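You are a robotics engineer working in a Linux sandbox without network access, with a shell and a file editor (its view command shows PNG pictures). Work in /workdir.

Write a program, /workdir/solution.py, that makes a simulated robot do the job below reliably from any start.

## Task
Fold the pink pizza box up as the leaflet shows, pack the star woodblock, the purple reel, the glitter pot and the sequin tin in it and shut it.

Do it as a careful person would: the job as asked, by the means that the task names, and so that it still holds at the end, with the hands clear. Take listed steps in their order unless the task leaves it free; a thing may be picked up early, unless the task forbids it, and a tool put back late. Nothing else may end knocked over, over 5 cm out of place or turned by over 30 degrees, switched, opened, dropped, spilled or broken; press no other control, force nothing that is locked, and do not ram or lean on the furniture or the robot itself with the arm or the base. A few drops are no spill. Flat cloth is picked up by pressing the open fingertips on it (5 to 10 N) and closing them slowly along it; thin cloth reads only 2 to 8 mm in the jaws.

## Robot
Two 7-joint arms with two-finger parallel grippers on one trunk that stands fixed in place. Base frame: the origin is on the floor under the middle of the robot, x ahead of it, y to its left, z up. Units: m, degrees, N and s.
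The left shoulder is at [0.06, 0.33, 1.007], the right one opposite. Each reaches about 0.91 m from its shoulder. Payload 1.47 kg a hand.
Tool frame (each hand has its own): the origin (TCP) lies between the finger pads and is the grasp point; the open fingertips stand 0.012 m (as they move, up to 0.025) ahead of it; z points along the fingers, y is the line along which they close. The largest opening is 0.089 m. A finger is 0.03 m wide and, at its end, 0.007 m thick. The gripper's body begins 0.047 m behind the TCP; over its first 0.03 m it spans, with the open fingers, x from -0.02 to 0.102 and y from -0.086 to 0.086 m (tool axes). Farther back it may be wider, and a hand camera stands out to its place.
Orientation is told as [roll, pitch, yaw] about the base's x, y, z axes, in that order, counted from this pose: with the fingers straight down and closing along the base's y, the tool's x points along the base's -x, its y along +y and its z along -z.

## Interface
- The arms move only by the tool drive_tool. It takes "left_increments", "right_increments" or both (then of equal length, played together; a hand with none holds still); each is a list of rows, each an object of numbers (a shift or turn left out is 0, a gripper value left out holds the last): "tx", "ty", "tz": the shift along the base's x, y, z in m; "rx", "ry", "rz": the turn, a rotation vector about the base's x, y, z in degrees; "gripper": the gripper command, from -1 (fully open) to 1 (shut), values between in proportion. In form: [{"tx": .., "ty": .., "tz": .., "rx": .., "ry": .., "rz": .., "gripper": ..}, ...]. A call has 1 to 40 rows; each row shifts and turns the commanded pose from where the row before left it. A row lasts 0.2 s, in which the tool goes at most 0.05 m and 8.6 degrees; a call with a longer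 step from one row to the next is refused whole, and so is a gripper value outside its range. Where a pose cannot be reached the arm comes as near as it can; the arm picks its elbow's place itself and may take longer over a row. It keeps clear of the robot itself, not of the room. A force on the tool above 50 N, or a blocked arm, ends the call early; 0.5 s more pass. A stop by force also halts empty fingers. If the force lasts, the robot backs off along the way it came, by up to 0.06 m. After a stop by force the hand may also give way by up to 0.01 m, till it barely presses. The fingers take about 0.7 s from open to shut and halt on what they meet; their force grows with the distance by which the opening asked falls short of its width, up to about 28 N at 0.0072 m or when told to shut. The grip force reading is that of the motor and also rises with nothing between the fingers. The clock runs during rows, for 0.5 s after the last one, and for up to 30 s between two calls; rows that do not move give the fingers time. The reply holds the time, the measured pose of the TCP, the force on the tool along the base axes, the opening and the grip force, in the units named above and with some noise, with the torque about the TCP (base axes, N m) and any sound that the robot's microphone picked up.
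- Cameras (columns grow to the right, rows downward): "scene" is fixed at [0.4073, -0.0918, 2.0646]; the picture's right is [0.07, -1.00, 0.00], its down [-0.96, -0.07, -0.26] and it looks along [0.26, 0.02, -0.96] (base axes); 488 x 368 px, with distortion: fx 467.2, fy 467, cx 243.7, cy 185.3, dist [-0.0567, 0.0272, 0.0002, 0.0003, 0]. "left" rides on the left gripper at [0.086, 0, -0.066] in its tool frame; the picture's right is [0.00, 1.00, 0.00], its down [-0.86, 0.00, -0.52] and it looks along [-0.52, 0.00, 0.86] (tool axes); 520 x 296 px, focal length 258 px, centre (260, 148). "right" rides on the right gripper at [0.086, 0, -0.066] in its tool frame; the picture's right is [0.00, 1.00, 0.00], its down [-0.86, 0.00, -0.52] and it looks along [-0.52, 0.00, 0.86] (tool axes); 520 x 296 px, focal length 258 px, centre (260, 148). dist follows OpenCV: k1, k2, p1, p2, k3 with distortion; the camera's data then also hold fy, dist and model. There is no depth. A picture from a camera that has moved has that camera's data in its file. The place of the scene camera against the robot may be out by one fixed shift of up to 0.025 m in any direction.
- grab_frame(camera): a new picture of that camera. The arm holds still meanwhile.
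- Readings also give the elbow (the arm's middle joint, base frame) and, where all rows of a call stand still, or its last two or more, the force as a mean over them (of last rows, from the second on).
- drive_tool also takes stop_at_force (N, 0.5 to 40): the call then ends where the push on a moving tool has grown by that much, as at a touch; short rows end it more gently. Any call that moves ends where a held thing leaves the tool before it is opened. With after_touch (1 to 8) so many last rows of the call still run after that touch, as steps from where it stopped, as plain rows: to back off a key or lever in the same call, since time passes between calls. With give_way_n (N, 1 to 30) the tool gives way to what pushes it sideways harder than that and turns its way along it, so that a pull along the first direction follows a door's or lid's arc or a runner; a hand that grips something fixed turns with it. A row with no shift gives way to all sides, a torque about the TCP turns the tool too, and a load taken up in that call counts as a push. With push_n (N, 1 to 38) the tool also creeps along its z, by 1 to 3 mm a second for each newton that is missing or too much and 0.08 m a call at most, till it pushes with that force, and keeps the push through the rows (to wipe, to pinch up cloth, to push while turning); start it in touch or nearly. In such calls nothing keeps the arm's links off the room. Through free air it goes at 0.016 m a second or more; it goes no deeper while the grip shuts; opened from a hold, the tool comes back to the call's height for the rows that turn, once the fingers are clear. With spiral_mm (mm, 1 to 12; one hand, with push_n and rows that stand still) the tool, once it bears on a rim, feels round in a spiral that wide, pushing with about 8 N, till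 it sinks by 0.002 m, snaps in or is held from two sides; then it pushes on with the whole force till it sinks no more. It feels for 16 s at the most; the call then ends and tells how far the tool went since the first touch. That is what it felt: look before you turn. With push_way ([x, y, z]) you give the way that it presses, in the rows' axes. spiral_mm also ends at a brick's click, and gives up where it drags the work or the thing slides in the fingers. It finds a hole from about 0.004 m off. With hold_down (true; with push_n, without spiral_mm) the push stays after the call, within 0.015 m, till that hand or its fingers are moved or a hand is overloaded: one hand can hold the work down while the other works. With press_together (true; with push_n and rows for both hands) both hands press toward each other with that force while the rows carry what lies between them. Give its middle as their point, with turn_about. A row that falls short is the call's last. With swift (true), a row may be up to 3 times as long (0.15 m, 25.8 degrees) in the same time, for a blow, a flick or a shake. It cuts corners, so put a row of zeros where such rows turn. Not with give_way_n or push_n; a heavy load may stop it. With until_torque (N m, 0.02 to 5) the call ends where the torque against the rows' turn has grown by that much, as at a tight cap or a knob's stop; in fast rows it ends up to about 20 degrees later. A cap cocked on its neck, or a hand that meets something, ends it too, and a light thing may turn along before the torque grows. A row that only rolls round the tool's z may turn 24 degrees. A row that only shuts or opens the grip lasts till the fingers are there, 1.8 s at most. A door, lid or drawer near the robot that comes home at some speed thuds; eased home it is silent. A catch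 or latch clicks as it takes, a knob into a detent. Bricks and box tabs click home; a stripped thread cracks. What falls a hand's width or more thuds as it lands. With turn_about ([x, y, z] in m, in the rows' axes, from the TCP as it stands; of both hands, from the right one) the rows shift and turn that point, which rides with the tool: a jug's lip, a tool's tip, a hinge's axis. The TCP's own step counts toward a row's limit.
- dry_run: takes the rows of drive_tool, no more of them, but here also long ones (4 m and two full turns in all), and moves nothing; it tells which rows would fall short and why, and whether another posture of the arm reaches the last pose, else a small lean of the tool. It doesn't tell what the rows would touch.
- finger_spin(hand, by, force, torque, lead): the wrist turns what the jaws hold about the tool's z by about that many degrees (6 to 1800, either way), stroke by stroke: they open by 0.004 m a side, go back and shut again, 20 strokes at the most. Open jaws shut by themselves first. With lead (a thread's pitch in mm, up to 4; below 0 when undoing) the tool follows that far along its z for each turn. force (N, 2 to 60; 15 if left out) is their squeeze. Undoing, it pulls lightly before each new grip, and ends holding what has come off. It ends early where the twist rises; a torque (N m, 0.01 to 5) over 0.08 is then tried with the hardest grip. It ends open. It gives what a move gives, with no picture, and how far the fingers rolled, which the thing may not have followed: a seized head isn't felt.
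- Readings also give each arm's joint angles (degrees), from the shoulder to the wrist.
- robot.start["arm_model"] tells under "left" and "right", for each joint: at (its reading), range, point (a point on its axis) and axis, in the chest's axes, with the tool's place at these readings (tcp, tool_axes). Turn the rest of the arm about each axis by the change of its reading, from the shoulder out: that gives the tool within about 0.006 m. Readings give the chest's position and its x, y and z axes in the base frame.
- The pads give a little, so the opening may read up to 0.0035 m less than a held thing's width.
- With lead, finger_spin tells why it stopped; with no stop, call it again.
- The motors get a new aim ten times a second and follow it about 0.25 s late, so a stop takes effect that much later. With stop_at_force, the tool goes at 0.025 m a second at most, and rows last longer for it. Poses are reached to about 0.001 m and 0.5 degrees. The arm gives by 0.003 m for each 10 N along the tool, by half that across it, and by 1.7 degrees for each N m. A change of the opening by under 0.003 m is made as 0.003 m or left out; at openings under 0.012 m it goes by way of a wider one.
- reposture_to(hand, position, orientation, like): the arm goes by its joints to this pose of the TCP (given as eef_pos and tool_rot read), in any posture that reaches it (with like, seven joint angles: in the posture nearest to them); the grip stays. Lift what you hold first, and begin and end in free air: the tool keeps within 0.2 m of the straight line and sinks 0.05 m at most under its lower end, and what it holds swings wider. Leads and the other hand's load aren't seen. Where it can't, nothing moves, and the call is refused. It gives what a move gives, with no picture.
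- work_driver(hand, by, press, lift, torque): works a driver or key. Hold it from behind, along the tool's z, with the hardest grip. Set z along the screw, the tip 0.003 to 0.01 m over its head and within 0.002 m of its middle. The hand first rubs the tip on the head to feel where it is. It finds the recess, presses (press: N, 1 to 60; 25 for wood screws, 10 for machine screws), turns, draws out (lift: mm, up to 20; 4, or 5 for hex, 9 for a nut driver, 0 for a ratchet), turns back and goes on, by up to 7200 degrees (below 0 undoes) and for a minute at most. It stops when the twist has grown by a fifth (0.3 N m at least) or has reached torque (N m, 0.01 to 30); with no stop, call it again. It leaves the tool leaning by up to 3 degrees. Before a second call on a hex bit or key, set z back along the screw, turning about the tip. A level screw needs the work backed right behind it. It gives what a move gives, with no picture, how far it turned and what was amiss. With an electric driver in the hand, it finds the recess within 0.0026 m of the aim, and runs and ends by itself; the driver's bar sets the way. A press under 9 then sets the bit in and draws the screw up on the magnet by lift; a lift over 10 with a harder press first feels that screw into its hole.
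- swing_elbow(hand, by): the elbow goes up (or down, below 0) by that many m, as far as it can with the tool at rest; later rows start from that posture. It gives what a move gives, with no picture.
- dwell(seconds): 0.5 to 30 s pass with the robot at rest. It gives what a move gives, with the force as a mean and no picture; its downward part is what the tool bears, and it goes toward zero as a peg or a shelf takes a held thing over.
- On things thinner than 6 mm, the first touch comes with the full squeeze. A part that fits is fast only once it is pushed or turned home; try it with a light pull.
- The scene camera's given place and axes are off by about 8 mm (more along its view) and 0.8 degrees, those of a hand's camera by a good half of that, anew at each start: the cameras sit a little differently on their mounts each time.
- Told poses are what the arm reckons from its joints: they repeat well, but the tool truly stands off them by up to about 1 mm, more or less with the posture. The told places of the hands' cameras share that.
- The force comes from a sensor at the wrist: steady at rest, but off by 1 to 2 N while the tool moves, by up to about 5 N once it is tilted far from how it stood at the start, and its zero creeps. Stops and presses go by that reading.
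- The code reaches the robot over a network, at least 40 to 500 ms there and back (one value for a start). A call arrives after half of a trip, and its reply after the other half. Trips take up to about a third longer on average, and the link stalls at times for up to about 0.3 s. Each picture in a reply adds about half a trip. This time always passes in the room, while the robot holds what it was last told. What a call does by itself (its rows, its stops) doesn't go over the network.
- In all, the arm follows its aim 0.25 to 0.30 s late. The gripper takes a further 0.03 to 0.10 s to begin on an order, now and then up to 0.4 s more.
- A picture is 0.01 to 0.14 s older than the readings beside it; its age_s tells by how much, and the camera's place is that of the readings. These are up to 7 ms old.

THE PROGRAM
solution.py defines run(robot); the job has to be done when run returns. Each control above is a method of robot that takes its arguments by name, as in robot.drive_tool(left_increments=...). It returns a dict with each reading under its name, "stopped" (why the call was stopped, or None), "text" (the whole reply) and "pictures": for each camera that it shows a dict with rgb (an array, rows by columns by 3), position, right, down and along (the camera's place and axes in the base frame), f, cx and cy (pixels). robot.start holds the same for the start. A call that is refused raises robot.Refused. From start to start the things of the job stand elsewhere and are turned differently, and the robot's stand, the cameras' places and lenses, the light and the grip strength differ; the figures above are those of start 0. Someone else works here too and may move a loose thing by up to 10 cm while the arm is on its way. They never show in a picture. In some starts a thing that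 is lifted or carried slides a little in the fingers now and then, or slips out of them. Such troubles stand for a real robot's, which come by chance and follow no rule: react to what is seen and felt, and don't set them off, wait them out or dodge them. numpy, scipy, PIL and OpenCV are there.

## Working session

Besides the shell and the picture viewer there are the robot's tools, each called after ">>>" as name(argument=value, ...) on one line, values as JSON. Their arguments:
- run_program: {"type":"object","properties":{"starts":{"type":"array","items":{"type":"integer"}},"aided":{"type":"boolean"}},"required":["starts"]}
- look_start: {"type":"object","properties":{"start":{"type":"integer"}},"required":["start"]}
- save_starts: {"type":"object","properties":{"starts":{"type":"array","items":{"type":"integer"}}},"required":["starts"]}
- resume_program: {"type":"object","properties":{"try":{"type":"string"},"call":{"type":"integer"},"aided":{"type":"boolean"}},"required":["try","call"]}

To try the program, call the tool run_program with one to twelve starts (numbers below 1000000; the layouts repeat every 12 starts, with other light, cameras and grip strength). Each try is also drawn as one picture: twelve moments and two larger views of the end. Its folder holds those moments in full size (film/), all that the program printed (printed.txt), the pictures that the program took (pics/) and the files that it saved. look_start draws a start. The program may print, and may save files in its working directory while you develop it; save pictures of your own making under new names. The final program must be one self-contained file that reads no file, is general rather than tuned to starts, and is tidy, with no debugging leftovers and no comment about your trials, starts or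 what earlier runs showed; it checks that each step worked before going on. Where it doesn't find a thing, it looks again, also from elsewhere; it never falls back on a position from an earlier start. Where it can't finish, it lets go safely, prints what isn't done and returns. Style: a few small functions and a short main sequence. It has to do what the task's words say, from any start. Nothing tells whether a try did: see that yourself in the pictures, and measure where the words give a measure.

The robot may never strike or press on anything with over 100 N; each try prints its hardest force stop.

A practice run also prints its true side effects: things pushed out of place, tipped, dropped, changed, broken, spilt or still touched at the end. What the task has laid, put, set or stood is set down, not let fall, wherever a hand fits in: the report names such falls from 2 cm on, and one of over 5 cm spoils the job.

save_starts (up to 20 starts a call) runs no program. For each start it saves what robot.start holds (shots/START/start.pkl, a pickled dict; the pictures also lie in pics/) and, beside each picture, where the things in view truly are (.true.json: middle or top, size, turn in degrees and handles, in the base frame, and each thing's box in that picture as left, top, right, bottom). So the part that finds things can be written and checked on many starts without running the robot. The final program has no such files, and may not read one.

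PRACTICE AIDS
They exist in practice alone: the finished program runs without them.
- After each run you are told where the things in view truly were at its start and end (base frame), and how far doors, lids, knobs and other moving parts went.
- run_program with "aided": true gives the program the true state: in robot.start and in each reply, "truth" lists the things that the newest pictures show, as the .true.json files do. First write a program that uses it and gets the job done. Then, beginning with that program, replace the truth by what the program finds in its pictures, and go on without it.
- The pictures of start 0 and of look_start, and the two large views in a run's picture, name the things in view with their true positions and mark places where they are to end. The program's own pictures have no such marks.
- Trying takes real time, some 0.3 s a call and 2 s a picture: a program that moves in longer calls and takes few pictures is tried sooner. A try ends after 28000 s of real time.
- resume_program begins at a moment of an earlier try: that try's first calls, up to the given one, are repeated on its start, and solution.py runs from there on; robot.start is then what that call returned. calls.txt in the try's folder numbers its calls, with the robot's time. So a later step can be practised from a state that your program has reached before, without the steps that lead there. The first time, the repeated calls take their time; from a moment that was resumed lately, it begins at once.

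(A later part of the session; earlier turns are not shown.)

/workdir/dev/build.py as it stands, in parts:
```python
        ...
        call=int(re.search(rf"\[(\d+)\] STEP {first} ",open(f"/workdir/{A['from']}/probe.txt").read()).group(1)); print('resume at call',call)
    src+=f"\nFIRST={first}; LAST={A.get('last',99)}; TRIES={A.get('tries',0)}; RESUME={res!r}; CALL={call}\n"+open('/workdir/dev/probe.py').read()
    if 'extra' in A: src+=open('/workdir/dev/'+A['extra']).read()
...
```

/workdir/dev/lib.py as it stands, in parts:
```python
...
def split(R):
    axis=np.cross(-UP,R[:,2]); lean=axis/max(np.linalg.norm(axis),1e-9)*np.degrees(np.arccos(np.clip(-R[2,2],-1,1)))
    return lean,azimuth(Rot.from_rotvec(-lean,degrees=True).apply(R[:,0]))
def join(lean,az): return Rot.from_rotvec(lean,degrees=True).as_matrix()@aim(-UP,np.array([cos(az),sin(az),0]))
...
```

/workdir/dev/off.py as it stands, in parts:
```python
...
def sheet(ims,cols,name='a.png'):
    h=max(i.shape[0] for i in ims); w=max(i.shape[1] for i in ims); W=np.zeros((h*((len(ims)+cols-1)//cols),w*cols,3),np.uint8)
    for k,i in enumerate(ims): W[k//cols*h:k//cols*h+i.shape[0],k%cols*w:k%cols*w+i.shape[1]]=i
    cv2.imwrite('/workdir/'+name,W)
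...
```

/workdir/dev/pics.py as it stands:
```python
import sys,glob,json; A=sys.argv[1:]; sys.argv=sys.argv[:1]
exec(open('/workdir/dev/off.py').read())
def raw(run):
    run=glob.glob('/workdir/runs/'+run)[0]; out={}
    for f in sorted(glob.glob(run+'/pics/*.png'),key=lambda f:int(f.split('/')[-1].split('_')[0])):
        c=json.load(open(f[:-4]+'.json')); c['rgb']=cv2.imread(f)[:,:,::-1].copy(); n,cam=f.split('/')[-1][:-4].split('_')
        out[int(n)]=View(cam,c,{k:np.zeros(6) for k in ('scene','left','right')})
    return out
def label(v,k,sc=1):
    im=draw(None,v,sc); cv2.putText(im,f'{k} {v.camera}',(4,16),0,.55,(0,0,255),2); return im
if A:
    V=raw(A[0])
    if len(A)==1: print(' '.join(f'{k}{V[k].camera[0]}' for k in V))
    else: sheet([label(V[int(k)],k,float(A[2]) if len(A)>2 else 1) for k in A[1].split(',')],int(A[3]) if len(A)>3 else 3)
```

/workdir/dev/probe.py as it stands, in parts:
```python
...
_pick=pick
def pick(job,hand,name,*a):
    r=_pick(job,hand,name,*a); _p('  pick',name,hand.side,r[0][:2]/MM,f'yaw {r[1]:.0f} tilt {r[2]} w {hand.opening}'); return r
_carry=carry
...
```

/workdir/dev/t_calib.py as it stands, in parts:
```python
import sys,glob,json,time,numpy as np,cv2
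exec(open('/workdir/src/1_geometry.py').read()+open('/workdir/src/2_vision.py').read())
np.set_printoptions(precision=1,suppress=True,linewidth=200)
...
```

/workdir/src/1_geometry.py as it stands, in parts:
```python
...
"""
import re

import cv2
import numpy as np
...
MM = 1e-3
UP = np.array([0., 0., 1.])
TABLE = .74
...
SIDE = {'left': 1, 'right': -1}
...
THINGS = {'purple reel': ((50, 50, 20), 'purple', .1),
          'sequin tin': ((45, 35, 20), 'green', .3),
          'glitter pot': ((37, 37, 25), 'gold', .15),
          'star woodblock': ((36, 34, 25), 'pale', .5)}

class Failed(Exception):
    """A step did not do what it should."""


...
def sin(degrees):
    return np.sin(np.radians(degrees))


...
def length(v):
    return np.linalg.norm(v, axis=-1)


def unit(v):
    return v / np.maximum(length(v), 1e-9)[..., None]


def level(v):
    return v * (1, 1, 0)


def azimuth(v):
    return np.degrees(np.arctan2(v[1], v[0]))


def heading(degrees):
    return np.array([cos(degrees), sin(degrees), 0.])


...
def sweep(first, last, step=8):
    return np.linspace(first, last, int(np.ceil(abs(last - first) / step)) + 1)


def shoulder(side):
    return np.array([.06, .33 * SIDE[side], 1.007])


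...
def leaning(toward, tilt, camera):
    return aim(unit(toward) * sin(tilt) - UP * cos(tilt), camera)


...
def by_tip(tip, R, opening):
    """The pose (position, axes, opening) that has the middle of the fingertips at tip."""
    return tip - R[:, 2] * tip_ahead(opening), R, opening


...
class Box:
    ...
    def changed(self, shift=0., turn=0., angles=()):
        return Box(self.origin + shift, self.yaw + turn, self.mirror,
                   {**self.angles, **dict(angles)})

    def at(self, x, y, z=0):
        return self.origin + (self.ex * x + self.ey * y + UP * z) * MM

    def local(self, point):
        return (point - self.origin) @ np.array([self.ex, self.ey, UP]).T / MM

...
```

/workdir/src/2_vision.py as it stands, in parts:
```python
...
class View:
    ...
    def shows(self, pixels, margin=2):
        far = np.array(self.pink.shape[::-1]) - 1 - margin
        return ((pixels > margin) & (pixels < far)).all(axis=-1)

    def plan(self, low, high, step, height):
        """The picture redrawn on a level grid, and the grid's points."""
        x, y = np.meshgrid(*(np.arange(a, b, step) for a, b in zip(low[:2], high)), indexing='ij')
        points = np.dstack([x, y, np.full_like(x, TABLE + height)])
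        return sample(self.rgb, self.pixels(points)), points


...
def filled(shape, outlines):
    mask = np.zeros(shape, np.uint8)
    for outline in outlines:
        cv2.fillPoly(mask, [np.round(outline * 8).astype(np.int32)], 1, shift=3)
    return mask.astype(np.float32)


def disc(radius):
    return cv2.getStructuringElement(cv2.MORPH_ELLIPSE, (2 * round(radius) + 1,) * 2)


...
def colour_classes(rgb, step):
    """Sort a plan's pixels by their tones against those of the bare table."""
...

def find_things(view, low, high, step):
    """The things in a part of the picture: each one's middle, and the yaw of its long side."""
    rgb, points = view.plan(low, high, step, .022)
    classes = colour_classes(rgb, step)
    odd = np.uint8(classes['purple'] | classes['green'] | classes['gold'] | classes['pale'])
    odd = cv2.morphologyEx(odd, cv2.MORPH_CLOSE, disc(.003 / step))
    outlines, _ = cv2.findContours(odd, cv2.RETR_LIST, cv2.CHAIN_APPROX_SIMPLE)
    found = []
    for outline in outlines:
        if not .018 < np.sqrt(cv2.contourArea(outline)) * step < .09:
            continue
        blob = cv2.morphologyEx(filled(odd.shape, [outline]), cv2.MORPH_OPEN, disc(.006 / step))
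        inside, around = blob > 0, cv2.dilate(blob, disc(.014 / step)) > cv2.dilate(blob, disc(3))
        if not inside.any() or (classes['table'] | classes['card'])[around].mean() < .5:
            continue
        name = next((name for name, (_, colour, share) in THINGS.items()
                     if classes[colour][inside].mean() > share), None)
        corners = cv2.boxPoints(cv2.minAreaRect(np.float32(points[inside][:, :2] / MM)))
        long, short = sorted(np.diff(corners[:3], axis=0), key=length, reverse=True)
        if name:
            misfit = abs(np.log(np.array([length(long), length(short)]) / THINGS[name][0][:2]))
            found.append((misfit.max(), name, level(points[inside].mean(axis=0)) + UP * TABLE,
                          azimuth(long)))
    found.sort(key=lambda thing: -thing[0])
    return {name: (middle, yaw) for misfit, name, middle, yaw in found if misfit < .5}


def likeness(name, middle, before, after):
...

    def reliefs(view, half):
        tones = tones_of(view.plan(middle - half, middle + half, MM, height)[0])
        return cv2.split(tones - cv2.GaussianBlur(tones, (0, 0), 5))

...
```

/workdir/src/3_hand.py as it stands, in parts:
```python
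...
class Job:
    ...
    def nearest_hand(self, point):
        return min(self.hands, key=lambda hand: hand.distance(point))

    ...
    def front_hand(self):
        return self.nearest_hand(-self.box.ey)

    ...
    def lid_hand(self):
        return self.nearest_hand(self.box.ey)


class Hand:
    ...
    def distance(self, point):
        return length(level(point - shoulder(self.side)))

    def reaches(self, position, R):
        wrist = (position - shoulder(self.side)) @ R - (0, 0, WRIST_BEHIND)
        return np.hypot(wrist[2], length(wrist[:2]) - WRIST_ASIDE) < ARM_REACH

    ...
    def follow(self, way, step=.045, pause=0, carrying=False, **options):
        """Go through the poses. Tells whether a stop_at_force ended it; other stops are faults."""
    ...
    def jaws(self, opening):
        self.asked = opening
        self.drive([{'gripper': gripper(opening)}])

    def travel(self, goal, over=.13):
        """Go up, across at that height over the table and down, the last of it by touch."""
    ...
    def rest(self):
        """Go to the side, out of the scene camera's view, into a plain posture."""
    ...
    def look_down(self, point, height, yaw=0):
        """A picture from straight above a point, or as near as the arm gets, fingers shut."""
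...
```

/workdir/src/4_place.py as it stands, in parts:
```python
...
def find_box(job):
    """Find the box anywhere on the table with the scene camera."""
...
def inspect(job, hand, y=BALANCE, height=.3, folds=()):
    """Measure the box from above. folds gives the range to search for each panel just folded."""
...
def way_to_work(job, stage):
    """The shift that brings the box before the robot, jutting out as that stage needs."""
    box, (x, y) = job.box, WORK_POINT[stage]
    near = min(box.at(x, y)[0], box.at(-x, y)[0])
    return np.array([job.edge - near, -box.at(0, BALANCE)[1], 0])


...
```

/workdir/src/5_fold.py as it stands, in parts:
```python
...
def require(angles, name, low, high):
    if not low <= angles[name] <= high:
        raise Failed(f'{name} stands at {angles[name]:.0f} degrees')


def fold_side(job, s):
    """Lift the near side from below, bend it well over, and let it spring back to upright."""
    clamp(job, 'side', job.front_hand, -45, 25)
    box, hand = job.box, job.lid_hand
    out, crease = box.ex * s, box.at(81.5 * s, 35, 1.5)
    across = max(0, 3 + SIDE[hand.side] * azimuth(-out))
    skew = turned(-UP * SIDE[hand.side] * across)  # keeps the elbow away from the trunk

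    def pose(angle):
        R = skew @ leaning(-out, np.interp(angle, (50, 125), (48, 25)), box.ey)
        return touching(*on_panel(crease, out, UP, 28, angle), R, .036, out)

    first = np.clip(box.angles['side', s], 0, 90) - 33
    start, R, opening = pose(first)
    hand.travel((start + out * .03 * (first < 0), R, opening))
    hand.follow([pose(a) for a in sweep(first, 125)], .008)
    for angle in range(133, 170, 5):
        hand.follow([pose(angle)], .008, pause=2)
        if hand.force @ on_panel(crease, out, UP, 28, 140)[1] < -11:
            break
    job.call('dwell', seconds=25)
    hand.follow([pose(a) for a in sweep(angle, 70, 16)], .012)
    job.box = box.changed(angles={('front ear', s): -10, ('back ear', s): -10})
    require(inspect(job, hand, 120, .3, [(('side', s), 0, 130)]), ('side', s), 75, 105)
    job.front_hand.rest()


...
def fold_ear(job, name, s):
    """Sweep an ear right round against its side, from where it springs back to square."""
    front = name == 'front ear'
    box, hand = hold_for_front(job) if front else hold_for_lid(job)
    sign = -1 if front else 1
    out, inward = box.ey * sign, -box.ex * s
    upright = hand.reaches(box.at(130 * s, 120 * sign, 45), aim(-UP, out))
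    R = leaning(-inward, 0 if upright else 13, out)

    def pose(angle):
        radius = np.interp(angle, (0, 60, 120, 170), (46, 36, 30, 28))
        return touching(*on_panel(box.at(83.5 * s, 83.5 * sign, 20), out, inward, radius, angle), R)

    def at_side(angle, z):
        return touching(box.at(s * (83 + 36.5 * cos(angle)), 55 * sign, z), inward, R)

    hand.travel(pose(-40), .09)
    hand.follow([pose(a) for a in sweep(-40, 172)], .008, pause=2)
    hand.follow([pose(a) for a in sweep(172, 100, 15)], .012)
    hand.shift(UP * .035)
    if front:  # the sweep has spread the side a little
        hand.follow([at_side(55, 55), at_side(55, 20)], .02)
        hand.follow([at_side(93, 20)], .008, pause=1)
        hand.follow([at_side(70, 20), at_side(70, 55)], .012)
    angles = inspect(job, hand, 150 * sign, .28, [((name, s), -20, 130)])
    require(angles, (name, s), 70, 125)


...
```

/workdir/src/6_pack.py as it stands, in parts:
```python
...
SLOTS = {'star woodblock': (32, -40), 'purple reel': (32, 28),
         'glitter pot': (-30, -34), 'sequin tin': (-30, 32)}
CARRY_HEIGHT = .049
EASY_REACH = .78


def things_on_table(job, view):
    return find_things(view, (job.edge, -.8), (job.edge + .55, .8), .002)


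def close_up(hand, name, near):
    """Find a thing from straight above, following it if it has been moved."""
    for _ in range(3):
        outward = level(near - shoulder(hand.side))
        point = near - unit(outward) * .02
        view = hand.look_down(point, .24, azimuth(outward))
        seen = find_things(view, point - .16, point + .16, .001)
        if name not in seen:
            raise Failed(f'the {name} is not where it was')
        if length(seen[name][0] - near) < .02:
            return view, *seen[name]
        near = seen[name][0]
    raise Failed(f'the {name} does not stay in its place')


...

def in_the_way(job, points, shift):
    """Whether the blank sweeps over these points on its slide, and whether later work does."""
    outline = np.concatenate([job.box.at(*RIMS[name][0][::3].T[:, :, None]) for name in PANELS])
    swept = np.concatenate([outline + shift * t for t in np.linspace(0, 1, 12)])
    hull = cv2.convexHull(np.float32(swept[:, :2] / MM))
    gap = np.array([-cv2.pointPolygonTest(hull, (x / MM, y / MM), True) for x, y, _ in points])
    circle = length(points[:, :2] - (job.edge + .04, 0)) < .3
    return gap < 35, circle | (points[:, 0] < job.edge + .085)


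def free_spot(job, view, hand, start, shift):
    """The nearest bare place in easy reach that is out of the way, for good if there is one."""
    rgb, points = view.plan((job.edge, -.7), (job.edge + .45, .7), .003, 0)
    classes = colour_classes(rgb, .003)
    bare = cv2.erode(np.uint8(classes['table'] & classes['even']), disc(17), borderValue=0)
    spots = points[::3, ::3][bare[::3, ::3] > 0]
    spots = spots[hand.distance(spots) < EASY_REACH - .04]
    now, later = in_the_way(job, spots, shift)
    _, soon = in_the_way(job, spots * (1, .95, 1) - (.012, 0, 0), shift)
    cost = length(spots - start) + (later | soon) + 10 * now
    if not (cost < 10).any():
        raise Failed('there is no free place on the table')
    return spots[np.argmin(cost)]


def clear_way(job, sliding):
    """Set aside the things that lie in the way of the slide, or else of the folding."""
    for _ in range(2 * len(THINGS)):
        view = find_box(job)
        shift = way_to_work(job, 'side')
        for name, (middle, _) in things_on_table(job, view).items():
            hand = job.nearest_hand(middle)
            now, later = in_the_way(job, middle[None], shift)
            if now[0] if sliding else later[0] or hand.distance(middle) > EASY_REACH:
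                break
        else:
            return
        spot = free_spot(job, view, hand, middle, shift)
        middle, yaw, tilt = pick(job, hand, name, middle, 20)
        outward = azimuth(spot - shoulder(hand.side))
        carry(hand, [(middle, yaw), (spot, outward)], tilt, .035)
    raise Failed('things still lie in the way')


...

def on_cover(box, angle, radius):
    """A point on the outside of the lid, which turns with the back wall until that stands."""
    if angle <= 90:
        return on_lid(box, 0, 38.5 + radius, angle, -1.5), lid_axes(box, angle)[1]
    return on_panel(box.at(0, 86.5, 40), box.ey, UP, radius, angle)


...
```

View /workdir/b.png

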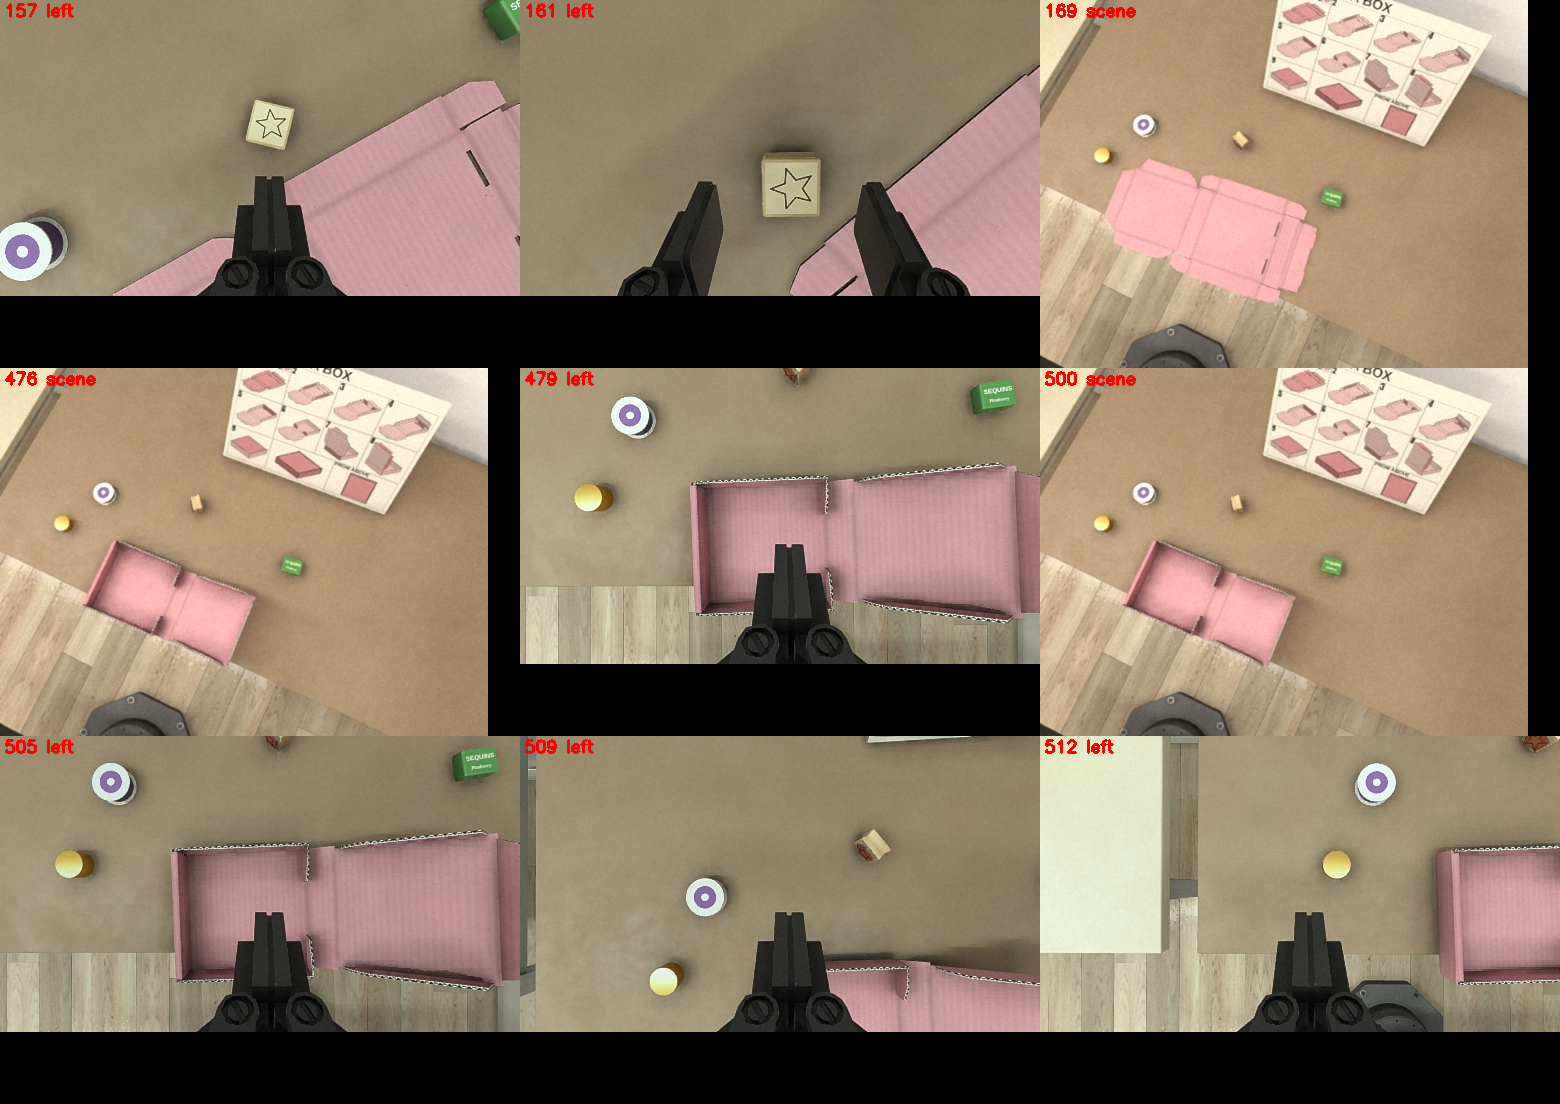

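View /workdir/a.png

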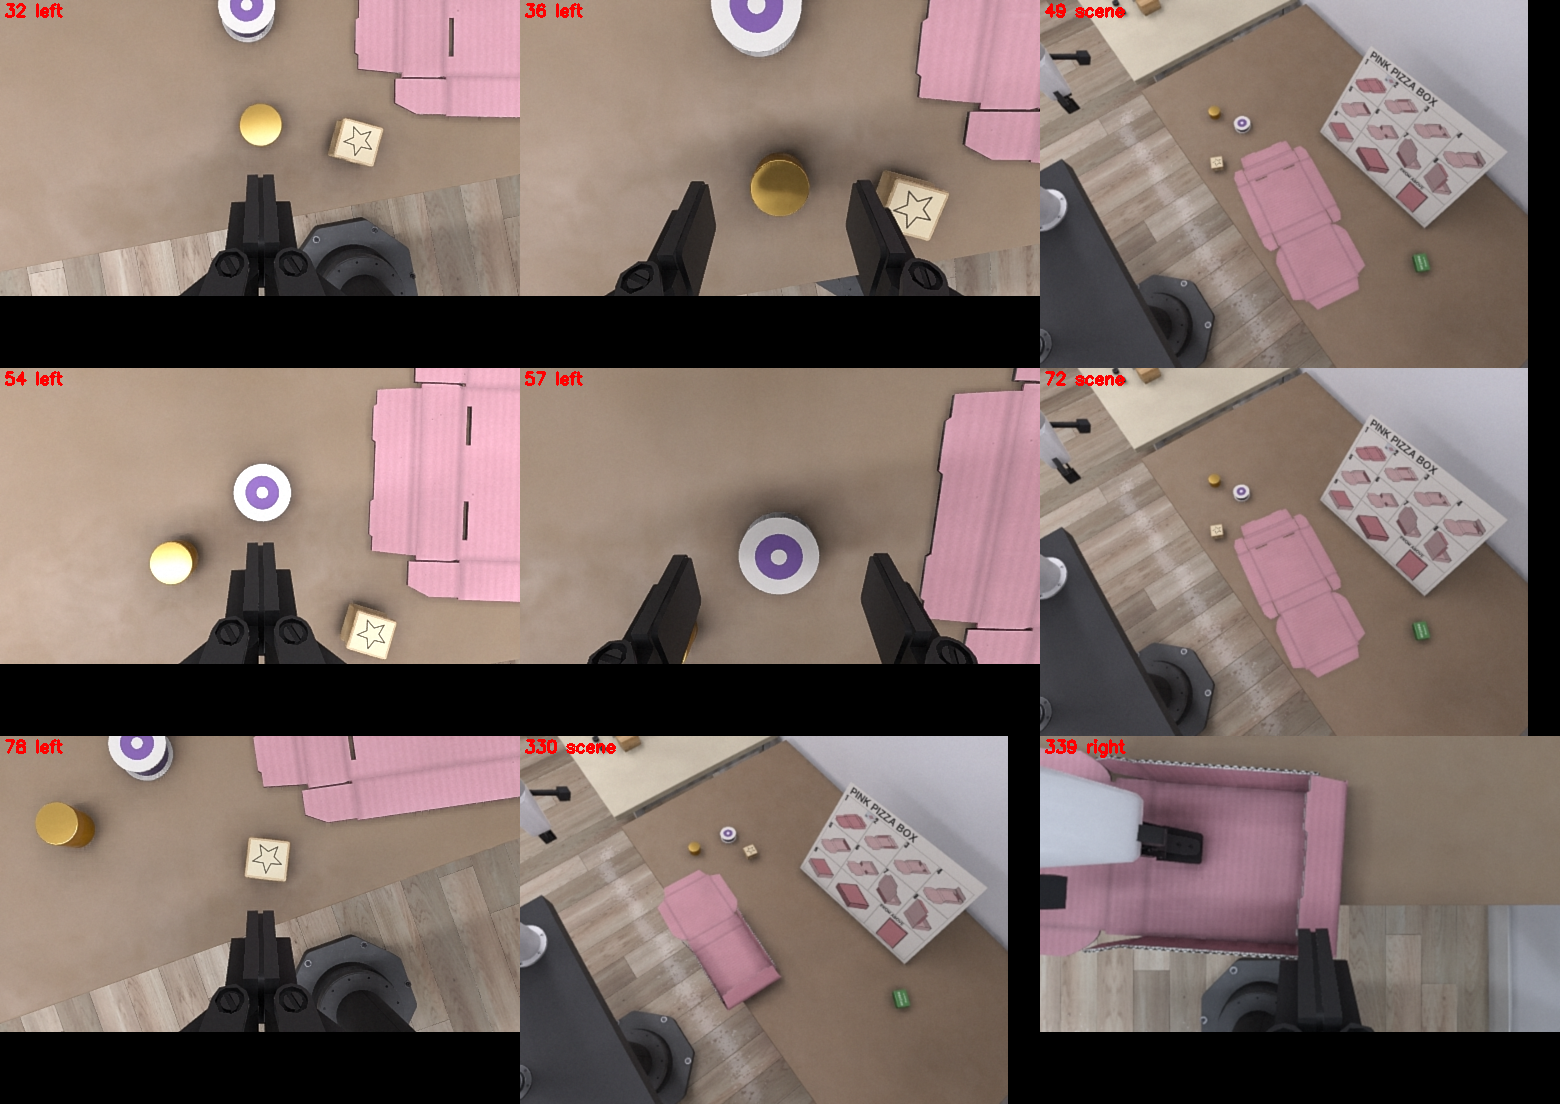

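```bash
cd /workdir && cat dev/t3.py | head -30; sed -n '52,62p' runs/044_start17/calls.txt | tr '\n' ';'; echo; sed -n '142,156p' runs/044_start12/calls.txt | tr '\n' ';'; cat > dev/t7.py <<'EOF'
import sys; sys.argv=sys.argv[:1]
exec(open('/workdir/dev/pics.py').read())
def cls_im(c):
    im=np.zeros(c['table'].shape+(3,),np.uint8)
    for k,col in (('table',(60,90,120)),('card',(180,150,230)),('pale',(255,255,255)),('gold',(0,200,255)),('green',(0,200,0)),('purple',(200,0,150)),('red',(0,0,255))):
        if k in c: im[c[k]]=col
    return im
def show(items,half=.06):
    ims=[]
    for v,m in items:
        st=.002 if v.camera=='scene' else .001
        m=np.array(m); rgb,_=v.plan(m-.16,m+.16,st,.022); c=colour_classes(rgb,st); n=len(rgb)//2; h=int(half/st)
        ims.append(np.vstack([cv2.resize(x[n-h:n+h,n-h:n+h],(240,240),interpolation=cv2.INTER_NEAREST) for x in (rgb[:,:,::-1].astype(np.uint8),cls_im(c))]))
    sheet(ims,min(7,len(ims)))
if __name__=='__main__':
    V=raw('044_start12'); m=(.828,.036,0)
    show([(V[k],m) for k in (169,476,483,500,509,525,540)])
EOF
python3 dev/t7.py
```

```text
exec(open('/workdir/dev/off.py').read().split("if __name__")[0])
def classes_im(v,lo,hi,step,h=.022):
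    rgb,p=v.plan(lo,hi,step,h); C=colour_classes(rgb,step); im=np.zeros(rgb.shape,np.uint8)
    for k,c in dict(table=(60,90,120),card=(180,150,250),pale=(255,255,255),gold=(0,200,255),green=(0,255,0),purple=(200,0,150)).items(): im[C[k]]=c
    return np.hstack([rgb[::-1,::-1,::-1].astype(np.uint8),im[::-1,::-1]])
if __name__=='__main__':
    V=shots('037*'); m=np.array([.714,.363,.74])
    sheet([cv2.resize(classes_im(V[403],m-.1,m+.1,.001),None,fx=1.5,fy=1.5),classes_im(V[390],(.48,-.8),(1.03,.8),.002)],1)
52 83.7 s drive_tool;53 86.8 s drive_tool;54 88.0 s drive_tool;55 89.7 s drive_tool;56 91.9 s reposture_to;57 92.1 s grab_frame;58 93.0 s grab_frame;59 96.5 s drive_tool;60 97.5 s drive_tool;61 98.4 s drive_tool;62 98.6 s grab_frame;
142 292.8 s drive_tool;143 294.8 s drive_tool;144 296.8 s drive_tool;145 299.0 s drive_tool;146 300.5 s drive_tool;147 304.5 s drive_tool;148 305.7 s drive_tool;149 306.3 s grab_frame;150 312.0 s drive_tool;151 315.0 s drive_tool;152 320.9 s drive_tool;153 322.5 s drive_tool;154 324.1 s drive_tool;155 325.8 s drive_tool;156 327.5 s drive_tool;
```

View /workdir/a.png

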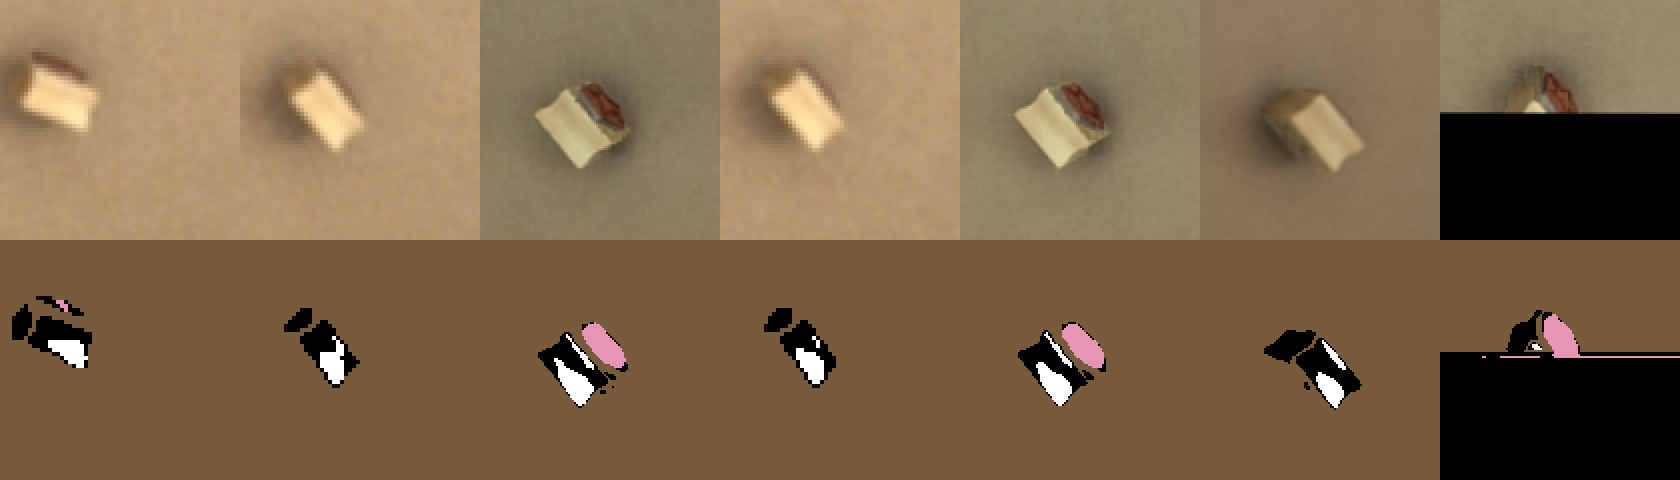

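```bash
cd /workdir && cp -r src src_044 && cat > dev/ed.py <<'EOF'
def edit(f,*pairs):
    p='/workdir/src/'+f; s=open(p).read()
    for a,b in pairs:
        if isinstance(a,tuple):
            i=s.index(a[0]); j=s.index(a[1],i) if a[1] else len(s); s=s[:i]+b+s[j:]
        else:
            assert s.count(a)==1,(f,a,s.count(a)); s=s.replace(a,b)
    open(p,'w').write(s)
EOF
python3 - <<'EOF'
exec(open('/workdir/dev/ed.py').read())
edit('1_geometry.py',
('import re\n','import re\nfrom collections import namedtuple\n'),
('''

class Failed(Exception):''','''
# as seen from above; yaw is that of the long side, and fallen means lying on its side
Thing = namedtuple('Thing', 'name middle yaw fallen')


class Failed(Exception):'''))
edit('2_vision.py',
(('def find_things(','    def reliefs('),'''def patches(odd, ground, step):
    """The patches of a mask that are of a thing's size and have the table or card round them."""
    odd = cv2.morphologyEx(np.uint8(odd), cv2.MORPH_CLOSE, disc(.003 / step))
    for outline in cv2.findContours(odd, cv2.RETR_LIST, cv2.CHAIN_APPROX_SIMPLE)[0]:
        if .018 < np.sqrt(cv2.contourArea(outline)) * step < .09:
            blob = cv2.morphologyEx(filled(odd.shape, [outline]), cv2.MORPH_OPEN, disc(.006 / step))
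            around = cv2.dilate(blob, disc(.014 / step)) > cv2.dilate(blob, disc(3))
            if blob.any() and ground[around].mean() >= .5:
                yield blob > 0


def find_things(view, low, high, step):
    """The things in a part of the picture: by their tops, or else by whatever of them shows."""
    rgb, points = view.plan(low, high, step, .022)
    classes = colour_classes(rgb, step)
    ground = classes['table'] | classes['card']
    tops = classes['purple'] | classes['green'] | classes['gold'] | classes['pale']
    found = []
    for doubt, odd, leeway in ((0, tops, .5), (1, ~ground, .8)):
        for inside in patches(odd, ground, step):
            name = next((name for name, (_, colour, share) in THINGS.items()
                         if classes[colour][inside].mean() > share / (1 + 3 * doubt)), None)
            if name:
                corners = cv2.boxPoints(cv2.minAreaRect(np.float32(points[inside][:, :2] / MM)))
                sides = sorted(np.diff(corners[:3], axis=0), key=length, reverse=True)
                scale = length(np.array(sides)) / THINGS[name][0][:2]
                middle = level(points[inside].mean(axis=0)) + UP * TABLE
                misfit = abs(np.log(scale)).max()
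                if misfit < leeway:
                    thing = Thing(name, middle, azimuth(sides[0]), scale[1] < .78)
                    found.append((doubt + misfit, thing))
    return {thing.name: thing for _, thing in sorted(found, key=lambda f: -f[0])}


def likeness(thing, before, after):
    """How well a thing's top in one picture matches what a later one shows at that place."""
    across, depth, height = np.array(THINGS[thing.name][0]) * MM
    middle, height = thing.middle, depth if thing.fallen else height

'''))
edit('5_fold.py',
('''    job.box = box.changed(angles={('front ear', s): -10, ('back ear', s): -10})
    require(inspect(job, hand, 120, .3, [(('side', s), 0, 130)]), ('side', s), 75, 105)
''','''    ears = [('front ear', s), ('back ear', s)]
    job.box = box.changed(angles=dict.fromkeys(ears, -10))
    angles = inspect(job, hand, 120, .3, [(('side', s), 0, 130)] + [(ear, -45, -1) for ear in ears])
    require(angles, ('side', s), 75, 105)
'''),
('''    hand.travel(pose(-40), .09)
    hand.follow([pose(a) for a in sweep(-40, 172)], .008, pause=2)
''','''    first = min(-40, box.angles[name, s] - 22)
    hand.travel(pose(first), .09)
    hand.follow([pose(a) for a in sweep(first, 172)], .008, pause=2)
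'''))
edit('6_pack.py',
('EASY_REACH = .78\n','EASY_REACH = .78\nRIGHTING = 50  # turned by this much, a thing that lies on its side settles on its face\n'),
(('def close_up(','def in_the_way('),'''def close_up(hand, thing):
    """See a thing from straight above, following it if it has been moved."""
    for height in (.24, .24, .2, .3, .24):
        outward = level(thing.middle - shoulder(hand.side))
        point = thing.middle - unit(outward) * .02
        view = hand.look_down(point, height, azimuth(outward))
        seen = find_things(view, point - .16, point + .16, .001).get(thing.name)
        if seen and length(seen.middle - thing.middle) < .02:
            return view, seen
        thing = seen or thing
    raise Failed(f'the {thing.name} is not where it was')


def grasp_pose(base, yaw, tilt, width):
    """The pose that holds a thing standing at base, the fingers leaning out along yaw."""
    tip = base + heading(yaw) * .006 * sin(tilt) + UP * (.004 + .015 * abs(sin(tilt)))
    return by_tip(tip, leaning(heading(yaw), tilt, heading(yaw)), width)


def least_tilt(hand, base, yaw):
    """How far the fingers have to lean for the wrist to be in reach."""
    return next((tilt for tilt in range(5, 56, 5)
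                 if hand.reaches(*grasp_pose(base, yaw, tilt, .07)[:2])), None)


def choose_grasp(hand, thing, least):
    """The yaw, tilt and width to grasp with: square to the thing's sides where reach allows."""
    outward = azimuth(thing.middle - shoulder(hand.side))
    off = (outward - thing.yaw) / 90
    quarters = 2 * int(off // 2) + 1 if thing.fallen else round(off)
    cornered = thing.fallen or thing.name in ('star woodblock', 'sequin tin')
    for yaw in sweep(thing.yaw + 90 * quarters if cornered else outward, outward, 5):
        tilt = least_tilt(hand, thing.middle, yaw)
        if tilt:
            break
    return yaw, max(tilt or 55, least), THINGS[thing.name][0][1 - quarters % 2] * MM


def in_tray(job, point):
    return (abs(job.box.local(point)[:2]) < 80).all()


def pick(job, hand, view, thing, least):
    """Grasp a thing that this view shows; gives its place and the grasp's yaw and tilt."""
    base = thing.middle + UP * .003 * in_tray(job, thing.middle)
    yaw, tilt, width = choose_grasp(hand, thing, least)
    position, R, opening = grasp_pose(base, yaw, tilt, width + .028)
    hand.travel((position + UP * (.07 if thing.fallen else .05), R, opening), .1)
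    if likeness(thing, view, job.view(hand.side)) < (.3 if thing.fallen else .5):
        raise Failed(f'the {thing.name} has been moved')
    hand.travel((position, R, opening), 0)
    hand.jaws(0.)
    if not .017 < hand.opening < width + .016:
        raise Failed(f'the {thing.name} is not between the fingers')
    return base, yaw, tilt


def carry(hand, grasps, height):
    """Take what is held through places, each with a yaw and a tilt, low down, and set it down."""
    width = hand.opening

    def pose(place, yaw, tilt, lift):
        return grasp_pose(place + UP * lift, yaw, tilt, width)[:2] + (None,)

    hand.follow([pose(*grasps[0], .008)], .005, carrying=True)
    hand.follow([pose(*grasp, TABLE + height - grasp[0][2]) for grasp in grasps]
                + [pose(*grasps[-1], .022)], .02, carrying=True)
    if hand.opening < .012:
        raise Failed('it slipped out of the fingers')
    if not hand.follow([pose(*grasps[-1], -.011)], .003, carrying=True, stop_at_force=3):
        hand.follow([pose(*grasps[-1], .04), pose(*grasps[0], .04)], .02)
        raise Failed('there is nothing to set it on')
    hand.jaws(hand.opening + .008)
    hand.shift(UP * .012, .006)


'''),
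('def free_spot(job, view, hand, start, shift):','def free_spot(job, view, hand, start, shift, reach):'),
('bare place in easy reach that','bare place within that reach that'),
('hand.distance(spots) < EASY_REACH - .04','hand.distance(spots) < reach'),
(('def clear_way(','def on_cover('),'''def set_aside(job, scene, thing, shift=0.):
    """Move a thing to a free place, and lay it flat there if it has fallen on its side."""
    hand = job.nearest_hand(thing.middle)
    view, thing = close_up(hand, thing)
    spot = free_spot(job, scene, hand, thing.middle, shift, .66 if thing.fallen else .74)
    base, yaw, tilt = pick(job, hand, view, thing, 40 if thing.fallen else 20)
    end = spot, azimuth(spot - shoulder(hand.side)), tilt - RIGHTING * thing.fallen
    carry(hand, [(base, yaw, tilt), end], CARRY_HEIGHT if in_tray(job, base) else .035)


def clear_way(job, sliding):
    """Set aside the things that lie in the way of the slide, or else of the folding."""
    for _ in range(2 * len(THINGS)):
        scene = find_box(job)
        shift = way_to_work(job, 'side')
        for thing in things_on_table(job, scene).values():
            now, later = in_the_way(job, thing.middle[None], shift)
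            far = job.nearest_hand(thing.middle).distance(thing.middle) > EASY_REACH
            if now[0] if sliding else later[0] or far:
                set_aside(job, scene, thing, shift)
                break
        else:
            return
    raise Failed('things still lie in the way')


def packed_things(job, expected):
    """The things that lie flat well inside the box; looks from elsewhere while one is missed."""
    job.lid_hand.rest()
    packed = set()
    for x, y, height in ((-45, 0, .27), (-30, -70, .24), (-30, 0, .36)):
        if not expected <= packed:
            view = job.front_hand.look_down(job.box.at(x, y), height)
            seen = find_things(view, job.box.origin - .2, job.box.origin + .2, .001)
            packed |= {name for name, middle, _, fallen in seen.values() if not fallen
                       and (abs(job.box.local(middle)[:2]) + THINGS[name][0][0] / 2 < 68).all()}
    return packed


def seek(job, scene, name):
    """Find a thing in the scene camera's view, or else from above with either hand."""
    seen = things_on_table(job, scene)
    for hand in job.hands:
        for x, y in ((.1, .05), (.25, .15), (.1, .35), (.25, .45)):
            if name not in seen:
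                point = np.array([job.edge + x, y * SIDE[hand.side], 0])
                seen = things_on_table(job, hand.look_down(point, .36))
        hand.rest()
    if name not in seen:
        raise Failed(f'the {name} is not to be seen')
    return seen[name]


def pack(job, name, packed):
    """Put a thing in its place in the box, going round the open lid rather than over it."""
    scene = find_box(job)
    thing = seek(job, scene, name)
    inspect(job, job.front_hand, 0, .33)
    job.front_hand.rest()
    box, hand = job.box, job.nearest_hand(thing.middle)
    view, thing = close_up(hand, thing)
    if thing.fallen:
        set_aside(job, scene, thing)
        raise Failed(f'the {name} had to be laid flat first')
    slot, square = box.at(*SLOTS[name], 3), azimuth(box.ex)
    side = box.local(thing.middle)[1]
    way = [box.at(185, y) for y in (330, 40) if side > max(y, 60)] + [slot]
    least = max(least_tilt(hand, place, square) or 55 for place in way)
    base, yaw, tilt = pick(job, hand, view, thing, least)
    carry(hand, [(base, yaw, tilt)] + [(place, square, tilt) for place in way], CARRY_HEIGHT)
    hand.rest()
    packed = packed_things(job, packed | {name})
    if name not in packed:
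        raise Failed(f'the {name} is not in the box')
    return packed


'''))
p='/workdir/dev/probe.py'; s=open(p).read()
s=s.replace("""def pick(job,hand,name,*a):
    r=_pick(job,hand,name,*a); _p('  pick',name,hand.side""","""def pick(job,hand,view,thing,*a):
    r=_pick(job,hand,view,thing,*a); _p('  pick',thing.name,'fallen'*bool(thing.fallen),hand.side""")
open(p,'w').write(s)
EOF
cat > dev/t8.py <<'EOF'
import sys; runs=sys.argv[1:]; sys.argv=sys.argv[:1]
exec(open('/workdir/dev/pics.py').read())
_p=patches
for run in runs:
    V=raw(run); edge=.531 if run.endswith(('start12','start0')) else .48; o=[]
    for k,v in V.items():
        if v.camera=='scene':
            s=find_things(v,(edge,-.8),(edge+.55,.8),.002)
            if len(s)<4 or any(t.fallen for t in s.values()): o.append(f"{k}s:"+''.join(t.name.split()[1][0].upper() if t.fallen else t.name.split()[1][0] for t in s.values()))
        elif v.given[2,2]<-.99 and .2<v.eye[2]-TABLE<.26:
            s=find_things(v,v.eye-.16,v.eye+.16,.001)
            for t in s.values():
                if length(level(t.middle-v.eye))<.05: o.append(f"{k}:{t.name.split()[1]}{'!FALLEN' if t.fallen else ''}")
    print(run,*o)
EOF
time timeout 550 python3 dev/t8.py 044_start12 044_start14 044_start15 044_start17 044_start18 044_start20 041_start7 041_start4
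```

```text
044_start12 33:pot 54:reel 139:tin 157:woodblock 169s:pWtr 170s:pWtr 201s:Wptr 214s:Wptr 253s:Wptr 262s:Wptr 345s:Wptr 355s:Wptr 470s:Wptr 476s:Wptr 500s:Wptr 501s:Wptr 535s:Wptr 536s:Wptr 559s:Wptr 560s:Wptr 583s:Wptr 584s:Wptr 614s:Wptr 615s:Wptr
044_start14 31:woodblock 45:woodblock 118:reel 486:woodblock 515:reel 542:pot 568:tin
044_start15 30:pot 425:woodblock 454:reel 484:pot 512:tin
044_start17 32:pot 54:reel 78:woodblock 99:reel 506:woodblock 537:reel 565:pot 591:tin
044_start18 101:pot 121:woodblock 446:woodblock 475:reel 501:pot 515:pot 541:tin
044_start20 27:reel 117:woodblock 136:tin 154:pot 524:woodblock 550:reel 579:pot 608:tin
041_start7 32:pot 119:reel 137:woodblock 470:woodblock 497:reel 517:reel 544:pot 571:tin
041_start4 31:woodblock 121:reel
real	0m36.891s
user	0m30.270s
sys	0m2.055s
```

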